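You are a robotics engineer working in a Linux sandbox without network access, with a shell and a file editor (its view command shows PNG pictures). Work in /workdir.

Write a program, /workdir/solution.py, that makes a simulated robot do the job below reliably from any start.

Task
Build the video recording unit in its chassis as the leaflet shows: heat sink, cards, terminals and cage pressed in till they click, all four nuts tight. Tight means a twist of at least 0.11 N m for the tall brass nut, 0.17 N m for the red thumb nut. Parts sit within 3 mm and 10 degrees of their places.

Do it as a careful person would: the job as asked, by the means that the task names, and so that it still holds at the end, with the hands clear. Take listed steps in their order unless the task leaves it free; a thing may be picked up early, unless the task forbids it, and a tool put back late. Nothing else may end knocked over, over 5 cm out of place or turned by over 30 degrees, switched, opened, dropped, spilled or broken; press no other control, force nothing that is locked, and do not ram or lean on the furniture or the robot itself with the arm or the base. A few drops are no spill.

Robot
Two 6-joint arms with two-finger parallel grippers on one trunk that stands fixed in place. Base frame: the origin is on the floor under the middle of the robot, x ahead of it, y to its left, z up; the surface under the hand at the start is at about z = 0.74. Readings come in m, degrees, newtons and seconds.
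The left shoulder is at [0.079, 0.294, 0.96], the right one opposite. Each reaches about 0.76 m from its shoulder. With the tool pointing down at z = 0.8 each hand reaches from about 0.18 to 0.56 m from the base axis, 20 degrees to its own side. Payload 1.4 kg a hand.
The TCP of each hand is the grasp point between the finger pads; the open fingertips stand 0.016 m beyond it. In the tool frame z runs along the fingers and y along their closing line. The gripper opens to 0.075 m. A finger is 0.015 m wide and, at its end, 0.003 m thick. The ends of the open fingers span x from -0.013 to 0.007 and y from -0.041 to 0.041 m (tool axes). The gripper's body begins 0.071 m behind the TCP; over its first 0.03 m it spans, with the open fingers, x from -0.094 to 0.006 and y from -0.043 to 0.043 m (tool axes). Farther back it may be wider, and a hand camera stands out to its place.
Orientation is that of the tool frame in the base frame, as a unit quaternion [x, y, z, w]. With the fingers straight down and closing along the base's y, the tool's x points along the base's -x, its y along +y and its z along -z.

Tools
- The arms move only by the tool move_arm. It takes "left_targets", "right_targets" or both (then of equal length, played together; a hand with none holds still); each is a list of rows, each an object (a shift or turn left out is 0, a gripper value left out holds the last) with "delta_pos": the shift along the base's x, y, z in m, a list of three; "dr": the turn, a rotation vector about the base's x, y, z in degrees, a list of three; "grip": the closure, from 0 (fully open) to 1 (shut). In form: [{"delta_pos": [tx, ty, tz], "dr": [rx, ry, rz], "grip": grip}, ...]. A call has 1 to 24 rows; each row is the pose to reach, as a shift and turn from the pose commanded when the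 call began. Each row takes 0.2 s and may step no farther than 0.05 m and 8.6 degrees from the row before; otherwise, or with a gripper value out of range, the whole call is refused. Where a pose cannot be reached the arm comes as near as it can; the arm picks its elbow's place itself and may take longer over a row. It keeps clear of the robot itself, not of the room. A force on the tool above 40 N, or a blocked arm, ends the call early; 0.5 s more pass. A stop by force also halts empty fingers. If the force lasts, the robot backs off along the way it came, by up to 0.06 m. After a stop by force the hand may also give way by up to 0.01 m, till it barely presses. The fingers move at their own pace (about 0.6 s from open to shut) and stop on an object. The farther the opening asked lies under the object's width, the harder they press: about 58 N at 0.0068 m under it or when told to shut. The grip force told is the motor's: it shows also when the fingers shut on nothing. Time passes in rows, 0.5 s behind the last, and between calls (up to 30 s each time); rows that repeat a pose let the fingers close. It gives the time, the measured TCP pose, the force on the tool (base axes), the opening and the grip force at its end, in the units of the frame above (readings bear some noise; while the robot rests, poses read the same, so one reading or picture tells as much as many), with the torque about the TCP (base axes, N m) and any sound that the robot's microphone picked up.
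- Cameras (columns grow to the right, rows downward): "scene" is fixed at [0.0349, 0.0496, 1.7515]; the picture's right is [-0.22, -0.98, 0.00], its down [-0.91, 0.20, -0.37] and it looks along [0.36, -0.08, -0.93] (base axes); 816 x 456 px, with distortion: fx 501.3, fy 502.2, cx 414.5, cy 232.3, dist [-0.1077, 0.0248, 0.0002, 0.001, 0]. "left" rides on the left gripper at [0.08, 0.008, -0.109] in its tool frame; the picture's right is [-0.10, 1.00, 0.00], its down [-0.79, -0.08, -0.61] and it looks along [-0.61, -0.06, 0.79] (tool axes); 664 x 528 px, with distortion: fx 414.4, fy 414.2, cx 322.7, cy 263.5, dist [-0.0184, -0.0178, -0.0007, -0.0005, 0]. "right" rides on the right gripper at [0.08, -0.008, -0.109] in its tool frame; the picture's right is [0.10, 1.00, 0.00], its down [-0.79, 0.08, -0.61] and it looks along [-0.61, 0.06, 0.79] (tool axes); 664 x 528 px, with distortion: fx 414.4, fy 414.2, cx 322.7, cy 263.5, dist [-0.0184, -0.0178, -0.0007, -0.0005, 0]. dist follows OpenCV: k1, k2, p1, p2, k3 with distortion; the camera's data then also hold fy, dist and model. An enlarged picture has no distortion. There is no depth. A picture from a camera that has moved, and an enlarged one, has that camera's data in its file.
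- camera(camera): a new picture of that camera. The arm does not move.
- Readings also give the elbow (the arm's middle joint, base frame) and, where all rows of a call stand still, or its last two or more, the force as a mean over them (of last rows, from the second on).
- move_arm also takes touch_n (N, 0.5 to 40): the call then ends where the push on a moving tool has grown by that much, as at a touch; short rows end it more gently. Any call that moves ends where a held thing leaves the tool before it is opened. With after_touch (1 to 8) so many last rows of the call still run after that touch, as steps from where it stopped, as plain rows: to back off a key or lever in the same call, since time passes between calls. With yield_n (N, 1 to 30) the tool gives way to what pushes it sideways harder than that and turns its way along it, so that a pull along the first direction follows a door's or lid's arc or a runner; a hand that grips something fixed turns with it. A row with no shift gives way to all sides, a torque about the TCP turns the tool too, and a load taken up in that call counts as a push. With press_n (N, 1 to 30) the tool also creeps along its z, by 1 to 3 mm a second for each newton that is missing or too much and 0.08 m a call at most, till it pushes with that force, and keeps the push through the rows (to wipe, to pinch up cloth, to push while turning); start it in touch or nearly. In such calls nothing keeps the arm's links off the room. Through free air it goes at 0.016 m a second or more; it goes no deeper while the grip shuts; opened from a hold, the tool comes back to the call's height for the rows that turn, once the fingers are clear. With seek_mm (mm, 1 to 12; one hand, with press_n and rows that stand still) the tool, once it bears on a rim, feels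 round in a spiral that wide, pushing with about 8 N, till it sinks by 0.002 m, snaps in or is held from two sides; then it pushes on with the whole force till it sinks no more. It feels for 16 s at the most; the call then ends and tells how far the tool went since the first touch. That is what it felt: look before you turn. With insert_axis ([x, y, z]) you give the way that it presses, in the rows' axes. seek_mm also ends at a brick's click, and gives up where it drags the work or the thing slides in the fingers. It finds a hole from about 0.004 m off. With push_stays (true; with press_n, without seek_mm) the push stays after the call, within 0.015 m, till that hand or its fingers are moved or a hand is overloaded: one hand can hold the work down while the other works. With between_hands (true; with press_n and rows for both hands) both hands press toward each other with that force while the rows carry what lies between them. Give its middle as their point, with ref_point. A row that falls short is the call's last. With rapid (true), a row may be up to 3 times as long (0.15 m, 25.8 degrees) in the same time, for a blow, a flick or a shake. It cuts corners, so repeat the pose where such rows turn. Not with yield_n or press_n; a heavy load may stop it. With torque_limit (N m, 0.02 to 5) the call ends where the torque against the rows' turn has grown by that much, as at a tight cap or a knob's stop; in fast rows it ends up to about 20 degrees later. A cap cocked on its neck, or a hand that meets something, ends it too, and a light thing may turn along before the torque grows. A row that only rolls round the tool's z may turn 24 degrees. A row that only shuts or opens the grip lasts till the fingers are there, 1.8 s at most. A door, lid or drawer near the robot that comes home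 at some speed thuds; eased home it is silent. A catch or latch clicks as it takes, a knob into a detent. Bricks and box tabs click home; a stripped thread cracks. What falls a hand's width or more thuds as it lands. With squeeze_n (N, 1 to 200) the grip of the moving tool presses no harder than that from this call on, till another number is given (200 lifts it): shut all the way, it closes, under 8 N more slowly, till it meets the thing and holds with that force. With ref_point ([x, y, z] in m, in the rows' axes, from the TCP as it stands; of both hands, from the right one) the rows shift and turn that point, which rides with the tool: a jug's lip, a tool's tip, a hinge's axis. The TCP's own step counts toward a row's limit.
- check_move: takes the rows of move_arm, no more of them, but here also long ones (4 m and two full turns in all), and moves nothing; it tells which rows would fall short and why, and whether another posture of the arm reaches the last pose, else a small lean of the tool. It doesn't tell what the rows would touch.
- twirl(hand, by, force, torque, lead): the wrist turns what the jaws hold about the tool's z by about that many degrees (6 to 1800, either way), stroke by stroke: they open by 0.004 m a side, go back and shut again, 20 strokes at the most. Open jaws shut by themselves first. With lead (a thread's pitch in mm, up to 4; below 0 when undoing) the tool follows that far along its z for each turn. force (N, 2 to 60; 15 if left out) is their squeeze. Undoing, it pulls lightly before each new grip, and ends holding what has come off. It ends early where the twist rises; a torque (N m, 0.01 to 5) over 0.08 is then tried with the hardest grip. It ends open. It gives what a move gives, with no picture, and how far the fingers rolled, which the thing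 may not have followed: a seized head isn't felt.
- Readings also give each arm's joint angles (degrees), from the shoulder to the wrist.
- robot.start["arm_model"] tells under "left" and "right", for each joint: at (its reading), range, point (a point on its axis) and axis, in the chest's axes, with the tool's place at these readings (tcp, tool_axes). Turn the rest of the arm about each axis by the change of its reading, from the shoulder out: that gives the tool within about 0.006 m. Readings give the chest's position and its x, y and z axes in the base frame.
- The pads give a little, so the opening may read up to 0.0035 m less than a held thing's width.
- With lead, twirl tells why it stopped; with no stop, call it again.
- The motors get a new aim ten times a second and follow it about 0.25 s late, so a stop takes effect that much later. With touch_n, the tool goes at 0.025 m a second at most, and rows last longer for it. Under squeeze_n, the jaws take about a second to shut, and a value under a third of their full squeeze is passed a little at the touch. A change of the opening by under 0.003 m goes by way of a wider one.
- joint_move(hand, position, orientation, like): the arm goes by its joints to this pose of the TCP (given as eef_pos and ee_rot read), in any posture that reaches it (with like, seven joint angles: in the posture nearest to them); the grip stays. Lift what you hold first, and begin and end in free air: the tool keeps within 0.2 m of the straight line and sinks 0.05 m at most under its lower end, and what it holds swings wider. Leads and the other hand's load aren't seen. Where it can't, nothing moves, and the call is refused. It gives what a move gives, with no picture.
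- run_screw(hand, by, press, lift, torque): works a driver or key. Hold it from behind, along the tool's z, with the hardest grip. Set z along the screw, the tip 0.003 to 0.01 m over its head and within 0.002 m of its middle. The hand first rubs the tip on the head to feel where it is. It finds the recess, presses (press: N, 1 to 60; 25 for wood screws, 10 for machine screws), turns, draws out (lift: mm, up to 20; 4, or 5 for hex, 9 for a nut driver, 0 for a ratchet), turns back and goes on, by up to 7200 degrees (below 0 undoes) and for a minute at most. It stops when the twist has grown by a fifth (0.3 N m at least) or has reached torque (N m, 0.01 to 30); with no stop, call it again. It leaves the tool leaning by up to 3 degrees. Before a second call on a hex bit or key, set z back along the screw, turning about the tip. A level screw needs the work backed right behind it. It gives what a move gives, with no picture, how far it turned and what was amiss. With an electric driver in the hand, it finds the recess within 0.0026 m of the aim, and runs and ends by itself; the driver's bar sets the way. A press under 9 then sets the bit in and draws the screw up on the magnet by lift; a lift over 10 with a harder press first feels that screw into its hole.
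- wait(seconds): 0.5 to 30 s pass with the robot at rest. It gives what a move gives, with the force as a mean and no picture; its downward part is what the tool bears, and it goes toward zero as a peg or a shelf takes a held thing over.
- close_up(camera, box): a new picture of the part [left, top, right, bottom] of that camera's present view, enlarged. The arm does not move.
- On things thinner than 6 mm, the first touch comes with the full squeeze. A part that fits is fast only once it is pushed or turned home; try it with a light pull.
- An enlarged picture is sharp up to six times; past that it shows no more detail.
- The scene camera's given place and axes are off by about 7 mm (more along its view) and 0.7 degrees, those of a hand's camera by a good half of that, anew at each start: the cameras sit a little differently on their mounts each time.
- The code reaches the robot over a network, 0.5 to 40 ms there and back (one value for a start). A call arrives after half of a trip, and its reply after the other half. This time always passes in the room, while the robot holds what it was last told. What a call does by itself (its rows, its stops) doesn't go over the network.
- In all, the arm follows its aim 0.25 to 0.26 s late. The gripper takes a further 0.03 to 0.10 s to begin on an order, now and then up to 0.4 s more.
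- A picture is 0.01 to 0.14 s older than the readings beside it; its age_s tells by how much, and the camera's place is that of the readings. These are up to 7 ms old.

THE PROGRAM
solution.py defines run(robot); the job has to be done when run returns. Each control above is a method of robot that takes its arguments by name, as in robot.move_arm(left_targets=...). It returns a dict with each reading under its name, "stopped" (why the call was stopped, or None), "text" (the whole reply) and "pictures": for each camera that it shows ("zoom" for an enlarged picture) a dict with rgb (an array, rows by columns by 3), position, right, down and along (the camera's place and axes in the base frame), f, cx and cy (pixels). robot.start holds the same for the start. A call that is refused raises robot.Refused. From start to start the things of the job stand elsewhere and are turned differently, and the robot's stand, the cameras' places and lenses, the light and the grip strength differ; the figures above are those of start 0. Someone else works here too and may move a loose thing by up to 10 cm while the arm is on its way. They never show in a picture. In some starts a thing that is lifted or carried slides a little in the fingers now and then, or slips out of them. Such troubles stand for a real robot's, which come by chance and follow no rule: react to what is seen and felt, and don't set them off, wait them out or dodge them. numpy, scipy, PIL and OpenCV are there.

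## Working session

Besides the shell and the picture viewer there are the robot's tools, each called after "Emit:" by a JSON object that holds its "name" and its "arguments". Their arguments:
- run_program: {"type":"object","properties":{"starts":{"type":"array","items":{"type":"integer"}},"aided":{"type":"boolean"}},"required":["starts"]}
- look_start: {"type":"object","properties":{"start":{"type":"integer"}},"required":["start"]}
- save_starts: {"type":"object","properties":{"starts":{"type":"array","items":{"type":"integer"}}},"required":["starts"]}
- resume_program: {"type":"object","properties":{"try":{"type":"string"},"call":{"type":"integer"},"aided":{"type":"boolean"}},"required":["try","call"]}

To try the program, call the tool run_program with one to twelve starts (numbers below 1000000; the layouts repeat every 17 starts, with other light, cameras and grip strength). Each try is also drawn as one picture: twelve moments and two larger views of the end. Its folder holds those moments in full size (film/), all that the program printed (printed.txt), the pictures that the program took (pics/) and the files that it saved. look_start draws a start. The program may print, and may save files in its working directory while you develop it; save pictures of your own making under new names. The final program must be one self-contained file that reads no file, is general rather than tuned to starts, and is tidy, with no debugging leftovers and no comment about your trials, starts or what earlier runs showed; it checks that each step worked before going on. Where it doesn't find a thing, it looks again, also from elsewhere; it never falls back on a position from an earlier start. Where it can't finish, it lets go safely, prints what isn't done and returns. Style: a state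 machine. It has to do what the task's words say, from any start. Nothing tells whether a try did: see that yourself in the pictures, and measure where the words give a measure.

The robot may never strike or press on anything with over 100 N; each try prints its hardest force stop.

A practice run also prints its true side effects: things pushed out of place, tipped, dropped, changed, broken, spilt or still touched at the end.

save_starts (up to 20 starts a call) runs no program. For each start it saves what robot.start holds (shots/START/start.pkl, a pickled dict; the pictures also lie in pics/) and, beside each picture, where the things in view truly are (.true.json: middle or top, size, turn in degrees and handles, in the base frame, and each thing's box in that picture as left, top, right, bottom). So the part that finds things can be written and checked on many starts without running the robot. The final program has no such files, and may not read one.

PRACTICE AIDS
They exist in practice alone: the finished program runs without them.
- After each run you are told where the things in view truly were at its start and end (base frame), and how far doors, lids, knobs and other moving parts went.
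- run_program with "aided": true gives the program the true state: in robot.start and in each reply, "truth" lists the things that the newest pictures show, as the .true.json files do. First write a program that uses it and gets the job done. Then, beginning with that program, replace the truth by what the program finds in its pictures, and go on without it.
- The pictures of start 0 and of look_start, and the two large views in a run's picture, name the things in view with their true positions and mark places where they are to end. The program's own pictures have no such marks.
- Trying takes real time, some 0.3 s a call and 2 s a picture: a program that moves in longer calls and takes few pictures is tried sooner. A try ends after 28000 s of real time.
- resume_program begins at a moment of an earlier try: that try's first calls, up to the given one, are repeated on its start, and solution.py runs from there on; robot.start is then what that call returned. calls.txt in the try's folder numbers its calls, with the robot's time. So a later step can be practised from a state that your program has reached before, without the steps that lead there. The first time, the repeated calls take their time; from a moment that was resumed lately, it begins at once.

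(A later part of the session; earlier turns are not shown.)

```bash
cd /workdir; cat src/p_job.py
```

```text
# ------------------------------------------------------------------------------------------------ state machine

class Seat:
    """Where a part belongs and how it is made fast. It enters at the height of the mouth, which is depth above
    its place, and it has to come straight down through the headroom."""

    def __init__(self, kind, place, mouth, fastening=None, headroom=0):
        self.kind, self.place, self.fastening = kind, np.array(place, float), fastening
        self.depth = mouth - self.place[2]
        self.headroom = max(headroom, self.depth + 6)

    def holds(self, T, leniency=1.0):
        """Whether a part at T sits here; a nut may stand higher on its thread."""
        model, seated = MODELS[self.kind], pose(self.place)
        T = like(self.kind, T, seated)
        off = apply(T, model.middle) - apply(seated, model.middle)
        off[2] -= np.clip(off[2], 0, THREAD * (self.fastening == "thread"))
        return np.linalg.norm(off) < leniency * (2 + model.radius / 80) and gap(T, seated)[1] < 6.5 * leniency


TOP = BOARD_Z + PCB
LEAFLET = [Seat("board", BOARD_AT, STUD_TOP), *(Seat("brass nut", (*stud, TOP), STUD_TOP, "thread") for stud in STUDS),
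           Seat("coin cell", (-6, -5, TOP), 18.7), Seat("heat sink", (6, 39, 12.6), 14.6, "click"),
           Seat("power card", (20, 77, TOP), 18.6, "click"), Seat("memory card", (-28, 27, TOP), 18.7, "click"),
           *(Seat("terminal", (46, y, TOP), 17.4, "click") for y in (57, 25)),
           Seat("fan", (-48, 40, FLOOR_Z), 20), Seat("filter", (-58, 40, FLOOR_Z), 19.7),
           Seat("cage", (0, -60, FLOOR_Z), 15, "click"), *(Seat("disk", (0, y, 8.7), 28) for y in (-44, -76)),
           Seat("lid", (0, 0, LID_Z), LID_Z + POST_TOP - SHOULDER_Z, headroom=POST_TOP - LID_Z + 6),
           *(Seat("red nut", (*post, LID_Z + LID_HEIGHT), POST_TOP, "thread") for post in POSTS)]


# Where a part is aimed at in successive tries: along the camera's line of sight and across it.
DITHER = ((0, 0), (0, 0), (2, 0), (-2, 0), (3.8, 0), (-3.8, 0), (0, 1.5), (0, -1.5))


class State(enum.Enum):
    FIND_KIT = "find_kit"
    SURVEY = "survey"
    NEXT_STEP = "next_step"
    SEARCH = "search"
    LOCATE = "locate"
    PLAN = "plan"
    APPROACH = "approach"
    GRIP = "grip"
    CARRY = "carry"
    ALIGN = "align"
    LOWER = "lower"
    PRESS = "press"
    RELEASE = "release"
    INSPECT = "inspect"
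    REACH_NUT = "reach_nut"
    TURN_NUT = "turn_nut"
    TEST_NUT = "test_nut"
    RECOVER = "recover"
    GIVE_UP = "give_up"
    FINISH = "finish"
    DONE = "done"


class Progress:
    """How far one step of the leaflet has got."""

    def __init__(self):
        self.thing = self.move = self.origin = self.lost_at = self.stroke = self.free_twist = None
        self.aside, self.fast = np.zeros(3), False
        self.looks = self.plans = self.regrasps = self.troubles = self.misgrips = self.misfits = self.misfits_before = 0
        self.reaches = self.strokes = self.turned = self.firm = 0


class Job:
    """Each state is a method that does one step, checks it and returns the next state."""

    def __init__(self, robot):
        self.robot, self.state, self.rng = robot, State.FIND_KIT, np.random.default_rng(0)
        self.arms, self.arm, self.bench = {}, None, None
        self.todo, self.now = list(LEAFLET), Progress()

    def step(self):
        try:
            self.state = getattr(self, self.state.value)()
        except Exception as trouble:
            print(f"Trouble in {self.state.value}: {trouble}")
            debug(f"TROUBLE in {self.state.value}: {trouble}", *[] if isinstance(trouble, Trouble) else ["CRASH", __import__("traceback").format_exc()])  #d
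            self.now.troubles += 1
            self.now.misgrips += self.state is State.GRIP
            self.now.misfits += self.state in (State.LOWER, State.PRESS)
            self.state = {State.GIVE_UP: State.FINISH, State.FINISH: State.DONE}.get(self.state, State.RECOVER)

    @property
    def seat(self):
        return self.todo[0]

    @property
    def depth(self):
        """How far above the end of the move the part begins to enter its place."""
        move = self.now.move
        if move.onto == "seat":
            return self.seat.depth - (apply(move.end, MODELS[self.seat.kind].middle) - apply(move.rest, MODELS[self.seat.kind].middle))[2]
        return HOLDERS[move.onto][2] if move.onto in HOLDERS else 0

    def park(self, arm):
        travel(arm, self.bench.relief() if arm is self.arm else self.bench.fog(), PARK * (SIDES[arm.side], 1, 1, 1, 1, 1))

    def use(self, arm):
        """Lets this arm work: the other one gets out of its way, and the first time its errors are learnt."""
        if arm is not self.arm:
            self.park(next(other for other in self.arms.values() if other is not arm))
            self.arm = arm
        if arm.mount is arm.told_mount:
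            measure_mount(arm)
        for _ in range(8):
            if arm.known:
                return
            postures = [sighting[0] for sighting in arm.calibration.sightings]
            travel(arm, self.bench.fog(), chassis_vantage(arm, self.bench.fog(), postures, self.rng))
            view, score = self.bench.look(arm)
            debug(f"{arm.side} sighting {score:.2f}")  #d
            if arm.known:
                self.bench.place_trunk(*(each.kit for each in self.arms.values()))
                self.bench.examine(arm, view)
        raise Trouble(f"the {arm.side} camera does not find the kit")

    def go_and_look(self, offer, loyalty, points=None):
        """Takes the arm with the best offer (tool pose and worth) there. Gives its picture and that worth."""
        while True:
            offers = [(*offer(arm), arm) for arm in self.arms.values()]
            T, worth, arm = max(offers, key=lambda each: each[1] * (loyalty if each[2] is self.arm else 1))
            debug(f"search {arm.side} gains {[round(o[1]) for o in offers]} missing {[k for k in SIGNS if self.bench.missing(k)]}")  #d
            if T is None:
                raise Trouble("no place to look from")
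            known = arm.known
            self.use(arm)
            if known:
                travel(arm, self.bench.fog(), T)
                return self.bench.look(arm, points)[0], max(each[1] for each in offers)

    def explore(self, interest):
        """Looks from where most of the interesting cells show. Gives how much that was worth."""
        self.now.looks += 1
        view, worth = self.go_and_look(lambda arm: self.bench.best_vantage(arm, interest, self.rng), 2.5)
        self.bench.examine(self.arm, view)
        return worth

    def lose(self, fallen_at=None):
        """The part is not where it was thought to lie, or it has fallen: it is sought round that place."""
        place = self.now.thing.middle if fallen_at is None else fallen_at
        self.bench.misses += [(self.seat.kind, place)] * (fallen_at is None)
        self.bench.forget(self.now.thing)
        self.now.thing, self.now.lost_at, self.now.looks = None, place * (1, 1, 0), 0
        self.now.troubles += 1
        return State.SEARCH

    def find_kit(self):
        kit = find_kit(View(self.robot.start["pictures"]["scene"])).T
        self.arms = {side: Arm(self.robot, side, kit) for side in SIDES}
        self.arm, self.bench = self.arms["right"], Bench(kit)
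        return State.SURVEY

    def survey(self):
        if not self.arms["left"].known:
            self.use(self.arms["left"])
        if any(map(self.bench.missing, SIGNS)) and self.now.looks < 12 and self.explore(np.ones(len(CELLS_SEARCHED))) > 25:
            return State.SURVEY
        return State.NEXT_STEP

    def next_step(self):
        self.now = Progress()
        self.bench.place_trunk(*(each.kit for each in self.arms.values()))
        debug("==", *([self.seat.kind, self.seat.place] if self.todo else ["all done"]))  #d
        return State.SEARCH if self.todo else State.FINISH

    def search(self):
        now, bench, kind = self.now, self.bench, self.seat.kind
        if now.troubles > 20 or now.looks > 24:
            return State.GIVE_UP
        if bench.loose(kind):
            now.thing = next((thing for thing in bench.loose(kind) if thing.aloft and not thing.located), None)
            return State.LOCATE if now.thing else State.PLAN
        if now.looks == 10:
            bench.misses = []
        interest = np.ones(len(CELLS_SEARCHED))
        if now.lost_at is not None:
            interest = 0.05 + 3 * np.exp(-0.5 * (np.linalg.norm(CELLS_SEARCHED - now.lost_at, axis=1) / 70) ** 2)
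        if now.lost_at is None and now.looks < 6 or now.looks % 3 != 1:
            self.explore(interest)
        else:
            place = self.rng.choice(CELLS_SEARCHED) if now.lost_at is None else now.lost_at + (now.looks - 1) * self.rng.normal(0, 4, 3)
            place[2] = max(bench.base(place, 60), 0)
            now.looks += 1
            view, _ = self.go_and_look(lambda arm: bench.side_vantage(arm, place, 60, [eye for eye, _ in bench.looks], self.rng), 1.5)
            bench.examine(self.arm, view)
            if not bench.loose(kind) and (now.origin is not None or now.looks > 9):
                bench.rummage(self.arm, view, kind, place)
        return State.SEARCH

    def locate(self):
        """Measures a part from two sides."""
        thing, views, whites = self.now.thing, [], []
        place, radius = thing.middle, thing.model.radius
        while len(views) < 2:
            eyes = [view.T[:3, 3] for view in views]
            views.append(self.go_and_look(lambda arm: self.bench.side_vantage(arm, place, radius, eyes, self.rng), 1.5,
                                          around(place, 1.6 * radius + 8))[0])
            whites.append(self.arm.white)
        found = self.bench.triangulate(thing, views, whites)
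        debug(f"  located {found.score:.2f} c{found.colour:.2f} s{found.shown:.2f} at {found.T[:3, 3].round(1)} up {found.T[2, :3]}")  #d
        if found.score < 0.5 or found.colour < 0.4 * (thing.doubts > 0) or found.shown < 0.1:
            return self.lose()
        thing.T, thing.located = found.T, True
        if self.seat.fastening != "click" and self.seat.holds(found.T, 3 if self.now.turned >= 720 else 1.15):
            return self.accept(found.T)
        return self.lose() if self.bench.buried(thing, found.T) and not self.seat.holds(found.T, 3) else State.PLAN

    def plan(self):
        now, held = self.now, self.arm.load is not None
        prices = {side: 0.7 * (arm is not self.arm) for side, arm in self.arms.items()}
        prices.update(regrasp=REGRASP, delay=1 + 4 * now.regrasps, direct=60 * (held and now.misfits - now.misfits_before > 2))
        offers = [(*plan(self.bench, self.arms, thing, self.seat, prices, self.rng), thing)
                  for thing in ([now.thing] if now.thing else self.bench.loose(self.seat.kind))]
        cost, move, now.thing = min(offers, key=lambda offer: offer[0])
        now.plans += 1
        if move is None and not held and not now.thing.located:
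            return State.LOCATE
        if move is None and not held and now.plans < 12:
            debug("no plan, so it is something else")  #d
            return self.lose()
        if move is None and held and now.plans < 12:
            debug("no plan, so it goes back")  #d
            now.move.turn_back(self.arm.load, now.origin)
            return State.CARRY
        if move is None or now.plans > 24:
            debug("no plan")  #d
            return State.GIVE_UP
        now.move, now.misfits_before = move, now.misfits
        debug(f"plan {cost:.1f} {move.side} w{move.width:.0f} lean {angle((move.start @ move.pick)[:3, 2], -Z):.0f}>{angle((move.end @ move.grip)[:3, 2], -Z):.0f} onto {move.onto} {now.thing.middle.round()} > {move.end[:3, 3].round()}")  #d
        return State.CARRY if held else State.APPROACH

    def approach(self):
        """Goes over the part and looks whether it still lies as planned."""
        thing, move = self.now.thing, self.now.move
        arm = self.arms[move.side]
        self.use(arm)
        arm.opening, relief = WIDEST, self.bench.relief()
        travel(arm, relief, above(arm, relief, move.start @ move.pick, 24, swept_shell(arm.side, move.width), 5))
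        found = self.bench.identify(arm, look_at(self.bench, arm, thing), thing.kind, thing.middle, thing)
        planned = move.start
        shift, turn = gap(like(thing.kind, found.T, planned), planned, thing.model.middle)
        debug(f"  seen {found.score:.2f} c{found.colour:.2f} s{found.shown:.2f} moved {shift:.1f} {turn:.1f}")  #d
        if found.shown < 0.3 and found.score < 0.7:
            return State.GRIP if thing.located else State.LOCATE
        if found.score < 0.52 or found.colour < 0:
            thing.doubts += 1
            return self.lose() if thing.doubts > 2 else State.GRIP if thing.doubts == 2 else State.LOCATE
        if max(shift, turn) > 12 and not convincing(found):
            return State.LOCATE
        thing.T, move.start = found.T, like(thing.kind, found.T, planned)
        fits = feasible(arm, self.bench.relief(), move.start @ move.pick, move.width + 3)
        if max(shift, turn) < 12 and fits and arm.reach((move.end @ move.grip)[None])[0] > 0.5:
            return State.GRIP
        return State.GRIP if shift < 2 and turn < 3 and self.now.plans % 3 == 0 else State.PLAN

    def grip(self):
        now = self.now
        now.origin, now.fast, now.turned = now.move.start, False, 0
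        take(self.bench, self.arm, now.thing, now.move)
        return State.CARRY

    def carry(self):
        arm, relief, move = self.arm, self.bench.relief(), self.now.move
        tool = like(arm.load.kind, move.end, move.end @ move.grip @ arm.load.T) @ inv(arm.load.T)
        self.now.aside = way_down(arm, relief, tool, self.depth + 20)
        travel(arm, relief, above(arm, relief, shifted(tool, self.now.aside), self.depth + 10, arm.shell(), 4 + 0.06 * arm.load.model.radius))
        return State.ALIGN

    def align(self):
        """Brings the part close over its place, by what the hand's camera shows of both."""
        arm, goal, height = self.arm, self.now.move.end, self.depth + 8
        for again in range(3):
            slid, tool = look_at_load(self.bench, arm), hold_at(arm, goal)
            if slid and not feasible(arm, self.bench.relief(), tool, arm.width + 1) or arm.reach(tool[None])[0] < -0.7 and self.now.plans % 3:
                return State.PLAN
            foot, high = foot_of(arm), load_offset(arm, goal)[2]
            start = within_reach(arm, hold_at(arm, goal, height), foot)
            if again == 2 or (np.divide(gap(start, arm.T, foot), (7, 2.5)) < 1).all():
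                break
            if high > height + 20:
                way = [within_reach(arm, shifted(hold_at(arm, goal, h), self.now.aside), foot) for h in (high, height + 12)]
                arm.glide(way, 8, foot)
            arm.settle(start, 3, 2, foot)
        return State.LOWER

    def lower(self):
        """Sets the part down, and rubs it round where it meets the rim of its place."""
        arm, now, depth = self.arm, self.now, self.depth
        fastening = self.seat.fastening if now.move.onto == "seat" else None
        sight = unit((arm.T @ arm.mount)[:3, 2] * (1, 1, 0) + 0.01 * X)
        goal = shifted(now.move.end, np.array([sight, np.cross(Z, sight)]).T @ DITHER[now.misfits % len(DITHER)])
        foot, bottom = foot_of(arm), THREAD * (fastening == "thread")
        arm.heard, level = "", max(depth - 6, bottom - 1, 0)
        arm.glide([within_reach(arm, hold_at(arm, goal, depth + 3), foot), hold_at(arm, goal, level)], 2.5, foot)
        debug(f"  lowered to {level:.1f}: {load_offset(arm, now.move.end).round(1)} {arm.heard}")  #d
        if now.move.onto == "ground":
            return State.RELEASE
        heavy = arm.load.kind == "lid"
        for again, force in enumerate((2.5, 8, 8) if heavy else (2.5, 2.5)):
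            if again:
                wiggle(arm, hold_at(arm, goal, load_offset(arm, goal)[2]), *((3, 2.5), (8, 5))[again - 1])
            if load_offset(arm, goal)[2] < depth - 3.5:
                arm.glide([hold_at(arm, goal, bottom)], 3, foot)
                level = bottom
            push(arm, hold_at(arm, goal, level), force)
            if fastening == "click" and "snap" in arm.heard:
                return State.PRESS
            look_at_load(self.bench, arm)
            debug(f"  seen at {load_offset(arm, now.move.end).round(1)}")  #d
            high = load_offset(arm, goal)[2]
            if fastening == "click" and (again or high < depth - 3):
                return State.PRESS
            if fastening == "thread" and high < depth - (1.5 if again else 3):
                if play_of(arm) < NUT_PLAY:
                    return State.RELEASE
                break
            if not fastening and high < (2 if not again else depth - 3.5 if heavy else max(0.45 * depth, 2)):
                return State.RELEASE
        raise Trouble(f"the {arm.load.kind} does not go in")

    def press(self):
        """Pushes harder and harder till the part clicks."""
        arm = self.arm
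        tool = hold_at(arm, self.now.move.end)
        for force in range(6, 31, 3):
            slant = 1 - np.degrees(np.arcsin(min(9.5 / force, 1))) / max(angle(tool[:3, 2], -Z), 1)
            if "snap" in arm.heard or not push(arm, tool, force, np.clip(max((force - 12) / 20, slant), 0, 0.7)):
                break
            if np.linalg.norm(arm.miss(tool, foot_of(arm))[:2]) > 4 + force / 6:
                break
        self.now.fast = "snap" in arm.heard
        if not self.now.fast:
            raise Trouble(f"the {arm.load.kind} does not click")
        return State.RELEASE

    def release(self):
        now = self.now
        now.thing = let_go(self.bench, self.arm)
        withdraw(self.bench, self.arm)
        now.thing.T, now.thing.aloft = now.move.rest, now.move.onto == "seat"
        now.regrasps += 1
        if now.fast:
            return self.accept(now.thing.T)
        return State.INSPECT if now.move.onto == "seat" else State.PLAN

    def inspect(self):
        """Looks whether the part sits in its place."""
        arm, thing, seat = self.arm, self.now.thing, self.seat
        play = THREAD / 2 * (seat.fastening == "thread")
        thing.T = pose(seat.place + play * Z * (not self.now.fast))
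        view = look_at(self.bench, arm, thing)
        covers = arm.cover() + self.bench.covers(view.T[:3, 3], thing.middle, 1.5 * thing.model.radius, thing)
        found = fit(thing.model, [view], thing.T, trust((0.8, 0.8, 1 + play), 2), blurs_for(thing.model)[1:], covers)
        judged(thing.model, found, view, covers, arm.white)
        snap(f"seated {found.score:.2f}", view, [(thing.model, found.T), (self.bench.unit(), HERE)], covers + [(thing.model, found.T)])  #d
        debug(f"  seated {found.score:.2f} c{found.colour:.2f} s{found.shown:.2f} n{found.count} off {difference(found.T, like(thing.kind, pose(seat.place), found.T)).round(1)}")  #d
        if found.score > 0.55 and found.colour > 0 and found.shown > 0.1 and seat.holds(found.T):
            return self.accept(found.T)
        return State.LOCATE

    def accept(self, T):
        """The part is in its place at T. A nut is done only when it is tight and has come down."""
        now, seat = self.now, self.seat
        if seat.fastening == "thread" and not (now.fast and T[2, 3] < seat.place[2] + 2.5):
            now.thing.T, now.fast, now.troubles = pose(seat.place + THREAD / 2 * Z), False, now.troubles + 1
            return State.REACH_NUT if now.troubles < 20 else State.GIVE_UP
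        now.thing.T, now.thing.seated = pose(seat.place), True
        self.todo.pop(0)
        return State.NEXT_STEP

    def reach_nut(self):
        """Puts the fingers round a nut that stands on its thread, with the longest turn ahead of them."""
        now, nut = self.now, self.now.thing
        prices = {side: 0.7 * (arm is not self.arm) for side, arm in self.arms.items()}
        stroke = now.stroke = best_stroke(self.arms, self.bench.relief(nut), nut.kind, nut.T[:3, 3], prices, now.reaches)
        now.reaches += 1
        if stroke is None:
            return State.GIVE_UP
        arm, relief, middle = stroke.arm, self.bench.relief(), len(stroke.tools) // 2
        debug(f"  stroke {arm.side} {stroke.degrees} lean {angle(stroke.tools[0][:3, 2], -Z):.0f}")  #d
        self.use(arm)
        travel(arm, relief, above(arm, relief, stroke.tools[middle], 20, swept_shell(arm.side, stroke.width), 4))
        look_at(self.bench, arm, nut)
        arm.open(stroke.width + 2 * NUT_GAP)
        descend(arm, stroke.tools[middle], 16)
        arm.glide(list(stroke.tools[middle::-1]))
        arm.close()
        twists = stroke.turn(8)
        now.free_twist, now.firm = min(np.median(twists), 0.12), 0
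        debug(f"  first twists {twists.round(2)} w {arm.width:.1f} sq {arm.squeeze}")  #d
        return State.TURN_NUT

    def turn_nut(self):
        now = self.now
        now.stroke.regrip()
        twist = now.stroke.turn()[0] - now.free_twist
        now.strokes, now.turned = now.strokes + 1, now.turned + now.stroke.degrees
        debug(f"   stroke {now.turned:.0f} twist {twist:.2f} off {difference(self.arm.T, now.stroke.tools[-1]).round(1)} sq {self.arm.squeeze} {self.arm.heard}")  #d
        if now.turned > 20 * 360:
            return State.GIVE_UP
        tight = TIGHT[self.seat.kind]
        due = now.turned > FREE_TURN and (twist > tight or now.strokes % 4 == 0)
        return State.TEST_NUT if due or twist > 2 * tight or self.arm.slipped else State.TURN_NUT

    def test_nut(self):
        """Turns in stages and reads the twist. The nut is tight when it bears enough in two turns running,
        or far more than that all through one."""
        now, tight = self.now, TIGHT[self.seat.kind]
        now.stroke.regrip()
        twists = now.stroke.turn(8) - now.free_twist
        now.turned += now.stroke.degrees
        now.firm = now.firm + 1 + (np.median(twists) > 1.5 * tight) if np.quantile(twists, 0.85) > 1.2 * tight else 0
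        debug(f"  test {now.turned:.0f} twists {twists.round(2)} sq {self.arm.squeeze} {self.arm.heard}")  #d
        if now.firm < 2:
            return State.TEST_NUT if now.firm else State.TURN_NUT
        now.fast, now.stroke = True, None
        part_fingers(self.bench, self.arm, now.thing)
        withdraw(self.bench, self.arm)
        return State.INSPECT

    def recover(self):
        """Gets the hand clear after a trouble and takes the step up again where that is safe."""
        arm, now = self.arm, self.now
        if now.troubles > 20:
            return State.GIVE_UP
        if not self.arms["left"].known:
            return State.SURVEY
        if arm.load and arm.width > EMPTY:
            rise(arm, self.depth + 8)
            return State.CARRY if now.misfits - now.misfits_before < 3 and now.troubles % 5 else State.PLAN
        dropped = arm.load and apply(arm.T, arm.load.middle)
        if arm.opening == 0 and arm.width > EMPTY:
            part_fingers(self.bench, arm, now.thing)
        withdraw(self.bench, arm)
        if dropped is not None:
            return self.lose(dropped)
        if now.stroke:
            now.stroke = None
            return State.INSPECT
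        if now.thing and (now.thing.aloft or now.misgrips % 3 == 2):
            return State.LOCATE
        return State.SEARCH

    def give_up(self):
        """Puts a held part back where it was taken and gets the hand clear."""
        arm, relief = self.arm, self.bench.relief()
        debug(f"GIVE UP {self.seat.kind}")  #d
        if arm.load and arm.width > EMPTY:
            tool = self.now.origin @ inv(arm.load.T)
            travel(arm, relief, above(arm, relief, tool, 25, arm.shell(), 4))
            arm.glide([tool], 4.0)
            let_go(self.bench, arm)
        elif arm.opening == 0:
            part_fingers(self.bench, arm, self.now.thing)
        withdraw(self.bench, arm)
        return State.FINISH

    def finish(self):
        self.park(self.arm)
        return State.DONE


def run(robot):
    np.empty(30_000_000, np.uint8)
    job = Job(robot)
    while job.state is not State.DONE:
        job.step()
    print("Not done: " + ", ".join(seat.kind for seat in job.todo) if job.todo else "The unit is built.")
```

```bash
cd /workdir; cat src/j_bench.py; ls -la --time-style=full-iso runs/031_start109/pics | tail -12; ls -la --time-style=full-iso runs/031_start109 runs/031_start110 runs/031_start108 runs/031_start111
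```

```text
# ------------------------------------------------------------------------------------------- what lies where

# For each kind of part: how many there are, the colours that give it away and the least area (mm^2) of each.
SIGNS = {"lid": (1, {"black": 6000}), "board": (1, {"pcb": 1500}), "cage": (1, {"teal": 1500}),
         "disk": (2, {"label": 2000}), "filter": (1, {"blue": 100}), "memory card": (1, {"blue": 150}),
         "power card": (1, {"red": 40, "yellow": 40}), "fan": (1, {"black": 200}), "heat sink": (1, {"steel": 150}),
         "coin cell": (1, {"steel": 50}), "terminal": (2, {"green": 60}), "brass nut": (2, {"brass": 60}),
         "red nut": (2, {"red": 100})}
KEPT_IN = {"disk a": "disk", "disk b": "disk", "filter": "filter", "memory card": "memory card", "coin cell": "coin cell"}
FIELD_CELL = 2.5
FIELD = np.stack(np.meshgrid(np.arange(-315, 150, FIELD_CELL), np.arange(-365, 430, FIELD_CELL), [0], indexing="ij"), -1)[:, :, 0]
CELLS_SEARCHED = FIELD[4::6, 4::6].reshape(-1, 3)
FOG = Model([box((-330, 140), (-380, 430), (0, 92), "fog")])
OFF_TABLE = Model([box((-900, TABLE_FRONT - 3), (-900, 900), (TABLE_Z - 2, TABLE_Z), "floor")])


class Thing:
    """A part, its pose in the world (in the tool's frame while it is held) and the eye that found it there.
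    A part that is aloft may lie on other things, so that it takes two pictures to tell its height."""

    def __init__(self, kind, T, eye=None, aloft=False):
        self.kind, self.T, self.eye, self.aloft = kind, T, eye, aloft
        self.seated, self.located, self.doubts = False, False, 0

    @property
    def model(self):
        return MODELS[self.kind]

    @property
    def middle(self):
        return apply(self.T, self.model.middle)


def silhouettes(view, covers):
    """The pixels that these models take up."""
    mask = np.zeros(view.size[::-1], np.uint8)
    for model, T in covers:
        local = inv(view.T) @ T
        for solid in model.solids:
            q = apply(local, solid.corners)
            front, behind = q[q[:, 2] > 15], q[q[:, 2] <= 15]
            if len(front):
                a, b = np.repeat(front, len(behind), 0), np.tile(behind, (len(front), 1))
                q = np.vstack([front, a + (b - a) * (a[:, 2:] - 15) / (a[:, 2:] - b[:, 2:])])
                cv2.fillConvexPoly(mask, cv2.convexHull((view.centre + view.f * q[:, :2] / q[:, 2:]).astype(np.int32)), 1)
    return cv2.dilate(mask, np.ones((7, 7))) > 0


def on_field(view, image, z):
    """A picture's values at the cells of the field, taken at that height; 0 outside the picture."""
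    return cv2.remap(np.float32(image), np.float32(view.pixels(FIELD + z * Z)), None, cv2.INTER_LINEAR)


def leads(kind, view, odds, free, base=0.0, apart=1.7):
    """The places where the colours of a kind of part show, the likeliest first, so many of its radii apart."""
    model = MODELS[kind]
    z = base + min(model.high[2] / 2, 8 if model.radius < 60 else 40)
    size = int(1.3 * model.radius / FIELD_CELL) | 1
    strength = np.min([cv2.boxFilter(on_field(view, np.clip(2.5 * odds[..., COLOURS.index(colour)] - 0.75, 0, 1) * free, z),
                                     -1, (size, size), normalize=False) * FIELD_CELL ** 2 / area
                       for colour, area in SIGNS[kind][1].items()], 0)
    strength = cv2.blur(strength, (size // 2 | 1,) * 2)
    places = []
    while strength.max() > 1 and len(places) < 150:
        place = FIELD[np.unravel_index(strength.argmax(), strength.shape)]
        places.append(place + z * Z)
        strength[np.linalg.norm(FIELD - place, axis=2) < apart * model.radius] = 0
    return places


def around(place, radius):
    return place + radius * np.vstack([np.eye(3), -np.eye(3)])


def overlap(a, b):
    """Whether one part, as the eye that found it saw it, lies mostly within the outline of another."""
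    return a.eye is not None and b.model.hides(apply(inv(b.T), a.eye), apply(inv(b.T) @ a.T, a.model.skin), 4).mean() > 0.7


class Bench:
    """The parts that are known to lie on the table or to sit in the unit."""

    def __init__(self, kit):
        self.place_trunk(kit, kit)
        self.things = [Thing(kind, pose((*HOLDERS[holder][0], 0))) for holder, kind in KEPT_IN.items()]
        self.looks, self.misses = [], []

    def place_trunk(self, *kits):
        """Goes by the mean of what the two arms take for the kit's pose."""
        self.trunk, self.cache = inv(blend(*kits, 0.5)), {}

    def loose(self, kind):
        return [thing for thing in self.things if thing.kind == kind and not thing.seated]

    def missing(self, kind):
        return SIGNS[kind][0] - sum(thing.kind == kind for thing in self.things)

    def forget(self, thing):
        """A part is gone from its place, so what earlier pictures covered counts no more."""
        self.things, self.looks = [other for other in self.things if other is not thing], []

    def remembered(self, name, things, make):
        key = [(thing.kind, thing.T.tobytes()) for thing in things]
        if self.cache.get(name, [None])[0] != key:
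            self.cache.pop(name, None)
            self.cache[name] = key, make([(thing.model, thing.T) for thing in things])
        return self.cache[name][1]

    def relief(self, but=None):
        return self.remembered(("relief", but is None), [thing for thing in self.things if thing is not but],
                               lambda models: Relief([*models, (TRUNK, self.trunk)]))

    def fog(self):
        """The relief to keep to while parts may lie anywhere."""
        return self.remembered("fog", [thing for thing in self.things if thing.seated],
                               lambda models: Relief([*models, (FOG, HERE), (TRUNK, self.trunk)]))

    def unit(self):
        """The mat and the chassis with what has been built in."""
        def joined(models):
            return Model(KIT.solids + [solid.moved(T) for model, T in models for solid in model.solids],
                         [apply(T, mark) for model, T in models for mark in model.marks], 2.0)

        return self.remembered("unit", [thing for thing in self.things if thing.seated], joined)

    def covers(self, eye, place, radius, but=None):
        """The pieces of things that may stand between the eye and a ball."""
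        covers = []
        for model, T in [(FIXTURES, HERE), *self.solid_things(but)]:
            middles, way = apply(T, model.balls[0]) - eye, place - eye
            share = np.clip(middles @ way / (way @ way), 0, 1)
            near = np.linalg.norm(middles - np.outer(share, way), axis=1) < model.balls[1] + radius * share + 3
            if near.any():
                covers.append((Model([solid for solid, keep in zip(model.solids, near) if keep], halo=0.4), T))
        return covers

    def look(self, arm, points=None):
        """A picture, enlarged to some points if any are given, with its pose corrected by the fixed things in sight."""
        view = arm.picture()
        views = [view] if points is None else [view, arm.picture(points)]
        score = register(arm, views, [(thing.model, thing.T) for thing in self.things if not thing.seated], self.unit())
        if score and len(arm.whites) < 5:
            plain = ~silhouettes(view, [*arm.cover(), (FIXTURES, HERE), *self.solid_things()])
            plain = (on_field(view, plain, 0) > 0.99) & (ground(FIELD) == 0)
            if plain.sum() > 1500:
                arm.whites.append(np.median(shades(on_field(view, view.rgb, 0)[plain]), 0))
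        return views[-1], score

    def solid_things(self, but=None):
        return [(CHASSIS, HERE), (SURROUNDINGS, HERE), (TRUNK_SEEN, self.trunk)] + [
            (thing.model, thing.T) for thing in self.things if thing is not but]

    def base(self, place, radius, but=None):
        """The height of what a part at this place would lie on, if that is not the mat or the table."""
        heights = self.relief(but).height(ring(place, 0.5 * radius))
        return float(np.median(heights)) if np.median(heights) > 2 else TABLE_Z

    def identify(self, arm, view, kind, place, known=None, base=TABLE_Z):
        """The best fit of a part near a place."""
        model = MODELS[kind]
        covers = arm.cover() + self.covers(view.T[:3, 3], place, 1.5 * model.radius, known)
        if known and known.located:
            found = confirmed(model, view, known.T, covers, arm.white)
        else:
            found = recognise(kind, view, place, covers, arm.white, known and known.T, base)
        snap(f"{kind} {found.score:.2f} c{found.colour:.2f} s{found.shown:.2f}", view, [(model, found.T)], covers)  #d
        return found

    def triangulate(self, thing, views, whites):
        """The best fit of a part to two pictures from different sides, at whatever height it lies."""
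        model, starts = thing.model, [thing.T]
        covers = [self.covers(view.T[:3, 3], thing.middle, 1.5 * model.radius, thing) for view in views]
        for k, view in enumerate(views):
            T = recognise(thing.kind, view, thing.middle, covers[k], whites[k], None, self.base(thing.middle, model.radius, thing)).T
            way = unit(apply(T, model.middle) - view.T[:3, 3])
            poses = [shifted(T, d * way) for d in np.arange(-21, 22, 1.5)]
            starts += [T for _, T in slide(model, views[1 - k], poses, 1.2, 0.6, covers[1 - k])[:1]]
        fits = [fit(model, views, T, trust(8, 10), blurs_for(model), covers[0] + covers[1]) for T in starts]
        best = max(fits, key=lambda found: found.score + 0.03 * (found is fits[0]))
        for k, view in enumerate(views):  #d
            snap(f"two views {best.score:.2f}", view, [(model, best.T)], covers[k])  #d
        return max((judged(model, copy.copy(best), *each) for each in zip(views, covers, whites)), key=lambda found: found.colour)

    def rummage(self, arm, view, kind, near):
        """Seeks a lost part on top of the unit, the holders and the other parts. Tells whether it was found."""
        radius = MODELS[kind].radius
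        alike = [thing for thing in self.things if thing.kind == kind]
        taken = silhouettes(view, [*arm.cover(), (OFF_TABLE, HERE), (SURROUNDINGS, HERE), (TRUNK_SEEN, self.trunk)]
                            + [(thing.model, thing.T) for thing in alike])
        level = max(self.base(near, 60), 0)
        places = leads(kind, view, colour_odds(view.smooth(), arm.white), ~taken, level, 1.0)
        for place in sorted(places, key=lambda place: np.linalg.norm((place - near)[:2]))[:24]:
            if in_picture(arm, arm.T[None], around(place, 0.5 * radius)).mean() > 0.6:
                base = self.base(place, radius)
                found = self.identify(arm, arm.picture(around(place, 1.5 * radius + 6)), kind, place, base=base)
                thing = Thing(kind, found.T, view.T[:3, 3], True)
                debug(f"  rummage {kind} at {place.round()}: {found.score:.2f} c{found.colour:.2f} s{found.shown:.2f}")  #d
                if convincing(found) and not self.refuted(thing) and not any(overlap(thing, other) for other in alike):
                    self.things.append(thing)
                    return True
        return False

    def buried(self, thing, T):
        """Whether a part at T would lie largely inside other things or the ground."""
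        points = apply(T, thing.model.skin)
        return (points[:, 2] < self.relief(thing).height(points) - 2.5).mean() > 0.27

    def refuted(self, thing):
        """Whether such a part cannot lie there, or a closer look has shown twice that it does not."""
        missed = sum(kind == thing.kind and np.linalg.norm(place - thing.middle) < 10 for kind, place in self.misses)
        return missed > 1 or thing.model.radius < 50 and self.buried(thing, thing.T)

    def examine(self, arm, view):
        """Follows up the leads to missing parts in a picture, and notes what the picture has covered."""
        odds, zooms, open_leads = colour_odds(view.smooth(), arm.white), [], []
        taken = silhouettes(view, [*arm.cover(), (OFF_TABLE, HERE), *self.solid_things()])
        for kind in SIGNS:
            radius = MODELS[kind].radius
            for place in leads(kind, view, odds, ~taken)[:self.missing(kind) + 1] if self.missing(kind) > 0 else ():
                if self.missing(kind) == 0 or np.linalg.norm(place - view.T[:3, 3]) > 480 + radius:
                    continue
                if not in_picture(arm, arm.T[None], around(place, 0.5 * radius)).mean() > 0.6:
                    open_leads.append(place)
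                    continue
                if not any(np.linalg.norm(place - spot) < 0.4 * size and 1 <= size / radius < 1.6 for spot, size, _ in zooms[-1:]):
                    zooms.append((place, radius, arm.picture(around(place, 1.5 * radius + 6))))
                found = self.identify(arm, zooms[-1][2], kind, place)
                debug(f"  lead {kind} at {place.round()}: {found.score:.2f} c{found.colour:.2f} s{found.shown:.2f}")  #d
                if convincing(found) and self.admit(Thing(kind, found.T, view.T[:3, 3])):
                    taken |= silhouettes(view, [(MODELS[kind], found.T)])
                elif found.score > 0.5 and found.colour > 0.3:
                    open_leads.append(place)
        seen = self.in_sight(arm, arm.T[None])[0].astype(float)
        for place in open_leads:
            seen[np.linalg.norm(CELLS_SEARCHED - place, axis=1) < 25] = -1
        self.looks.append((view.T[:3, 3], seen))

    def admit(self, thing):
        """Takes a newly found part in, unless it is only a piece of a larger one."""
        if self.refuted(thing) or any(overlap(thing, other) for other in self.things if other.model.radius >= thing.model.radius):
            return False
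        self.things = [other for other in self.things if other.seated or other.model.radius > thing.model.radius
                       or not overlap(other, thing)] + [thing]
        return True

    def in_sight(self, arm, poses):
        """For each tool pose: which cells the hand's camera sees from near and from above."""
        eyes, cells = (poses @ arm.mount)[:, :3, 3], CELLS_SEARCHED + 6 * Z
        way = eyes[:, None] - cells
        distance = np.linalg.norm(way, axis=2)
        seen = in_picture(arm, poses, cells) & (distance < 470) & (way[..., 2] > 0.62 * distance)
        relief = self.relief()
        for eye, row in zip(eyes, seen):
            row[row] = relief.shows(eye, cells[row])
        return seen

    def best_vantage(self, arm, interest, rng):
        """The tool pose that shows most of the interesting cells from a new side, and how much that is."""
        interest = interest * (self.relief().height(CELLS_SEARCHED) < 16) + 1e-9
        for _, seen in self.looks:
            interest = interest * np.choose((seen + 1).astype(int), (2, 1, 0.12))
        interest = np.minimum(interest, 6)
        targets = CELLS_SEARCHED[rng.choice(len(interest), 700, p=interest / interest.sum())]
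        poses = vantages(arm, targets, (240, 400), rng, 48)[:110]
        poses = poses[self.fog().room(poses, arm.shell()) > TRANSIT_ROOM]
        poses = poses[apply(inv(self.trunk), (poses @ arm.mount)[:, :3, 3])[:, 0] > 170]
        if not len(poses):
            return None, 0.0
        worth = self.in_sight(arm, poses) * interest
        eyes = (poses @ arm.mount)[:, :3, 3]
        for eye, seen in self.looks:
            alike = np.exp(-np.linalg.norm(eyes - eye, axis=1) ** 2 / 110 ** 2)
            worth *= 1 - 0.9 * np.outer(alike, seen != 0)
        gain = worth.sum(1) / (1 + np.abs(arm.readings(poses) - arm.q).max(1) / 300)
        return poses[gain.argmax()], gain.max()

    def side_vantage(self, arm, place, radius, eyes, rng):
        """The tool pose that best shows a place from another side than the eyes did, and how good it is."""
        for farthest, slant in ((270, 45), (330, 55), (400, 64)):
            poses = vantages(arm, np.tile(place, (700, 1)), (180 + radius, farthest + 1.5 * radius), rng, slant)[:120]
            poses = poses[self.fog().room(poses, arm.shell()) > TRANSIT_ROOM]
            if len(poses) > 20:
                break
        if not len(poses):
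            return None, 0.0
        points, relief = around(place, 0.7 * radius), self.relief()
        worth = in_picture(arm, poses, points).mean(1) ** 2 * 270 / farthest
        for k, eye in enumerate((poses @ arm.mount)[:, :3, 3]):
            worth[k] *= (0.1 + relief.shows(eye, points + 0.3 * radius * Z).mean()) * unit(eye - place)[2]
            worth[k] *= min([angle(eye - place, other - place) for other in eyes] + [45])
        return poses[worth.argmax()], worth.max()
-rw-r--r-- 1 agent agent    277 1970-01-01 00:00:00.000000000 +0000 399_left.json
-rw-r--r-- 1 agent agent 414098 1970-01-01 00:00:00.000000000 +0000 399_left.png
-rw-r--r-- 1 agent agent    196 1970-01-01 00:00:00.000000000 +0000 400_zoom.json
-rw-r--r-- 1 agent agent 359146 1970-01-01 00:00:00.000000000 +0000 400_zoom.png
-rw-r--r-- 1 agent agent    279 1970-01-01 00:00:00.000000000 +0000 404_left.json
-rw-r--r-- 1 agent agent 422917 1970-01-01 00:00:00.000000000 +0000 404_left.png
-rw-r--r-- 1 agent agent    200 1970-01-01 00:00:00.000000000 +0000 405_zoom.json
-rw-r--r-- 1 agent agent 382371 1970-01-01 00:00:00.000000000 +0000 405_zoom.png
-rw-r--r-- 1 agent agent    281 1970-01-01 00:00:00.000000000 +0000 479_left.json
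-rw-r--r-- 1 agent agent 410835 1970-01-01 00:00:00.000000000 +0000 479_left.png
-rw-r--r-- 1 agent agent    201 1970-01-01 00:00:00.000000000 +0000 480_zoom.json
-rw-r--r-- 1 agent agent 350940 1970-01-01 00:00:00.000000000 +0000 480_zoom.png
runs/031_start108:
total 1548
drwxr-xr-x   4 agent agent    4096 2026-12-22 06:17:05.890788857 +0000 .
drwxr-xr-x 143 agent agent    4096 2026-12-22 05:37:30.134647635 +0000 ..
-rw-r--r--   1 agent agent   22077 1970-01-01 00:00:00.000000000 +0000 calls.txt
drwxr-xr-x   2 agent agent    4096 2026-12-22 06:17:05.662788843 +0000 film
-rw-r--r--   1 agent agent 1364362 1970-01-01 00:00:00.000000000 +0000 film.png
drwxr-xr-x   2 agent agent   20480 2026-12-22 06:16:15.303129429 +0000 pics
-rw-r--r--   1 agent agent      75 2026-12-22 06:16:19.443687034 +0000 printed.txt
-rw-r--r--   1 agent agent  154380 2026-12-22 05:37:30.159585111 +0000 solution.py

runs/031_start109:
total 1536
drwxr-xr-x   4 agent agent    4096 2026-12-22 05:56:08.214714097 +0000 .
drwxr-xr-x 143 agent agent    4096 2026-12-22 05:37:30.134647635 +0000 ..
-rw-r--r--   1 agent agent    8615 1970-01-01 00:00:00.000000000 +0000 calls.txt
drwxr-xr-x   2 agent agent    4096 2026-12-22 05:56:05.657592596 +0000 film
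-rw-r--r--   1 agent agent 1388403 1970-01-01 00:00:00.000000000 +0000 film.png
drwxr-xr-x   2 agent agent    4096 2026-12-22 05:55:42.602712574 +0000 pics
-rw-r--r--   1 agent agent       0 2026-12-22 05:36:41.258644729 +0000 printed.txt
-rw-r--r--   1 agent agent  154380 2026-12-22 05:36:40.723102311 +0000 solution.py

runs/031_start110:
total 1676
drwxr-xr-x   4 agent agent    4096 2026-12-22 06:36:55.418859566 +0000 .
drwxr-xr-x 143 agent agent    4096 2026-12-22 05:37:30.134647635 +0000 ..
-rw-r--r--   1 agent agent   44142 1970-01-01 00:00:00.000000000 +0000 calls.txt
drwxr-xr-x   2 agent agent    4096 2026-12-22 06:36:51.110859310 +0000 film
-rw-r--r--   1 agent agent 1457516 1970-01-01 00:00:00.000000000 +0000 film.png
drwxr-xr-x   2 agent agent   36864 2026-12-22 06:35:06.262495638 +0000 pics
-rw-r--r--   1 agent agent     324 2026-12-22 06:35:19.586853869 +0000 printed.txt
-rw-r--r--   1 agent agent  154380 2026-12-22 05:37:27.908992127 +0000 solution.py

runs/031_start111:
total 1656
drwxr-xr-x   4 agent agent    4096 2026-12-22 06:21:08.730803292 +0000 .
drwxr-xr-x 143 agent agent    4096 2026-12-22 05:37:30.134647635 +0000 ..
-rw-r--r--   1 agent agent   25545 1970-01-01 00:00:00.000000000 +0000 calls.txt
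drwxr-xr-x   2 agent agent    4096 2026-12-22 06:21:08.554803281 +0000 film
-rw-r--r--   1 agent agent 1471375 1970-01-01 00:00:00.000000000 +0000 film.png
drwxr-xr-x   2 agent agent   20480 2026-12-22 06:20:24.449723674 +0000 pics
-rw-r--r--   1 agent agent     187 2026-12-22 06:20:28.234944151 +0000 printed.txt
-rw-r--r--   1 agent agent  154380 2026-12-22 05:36:39.956496839 +0000 solution.py
```

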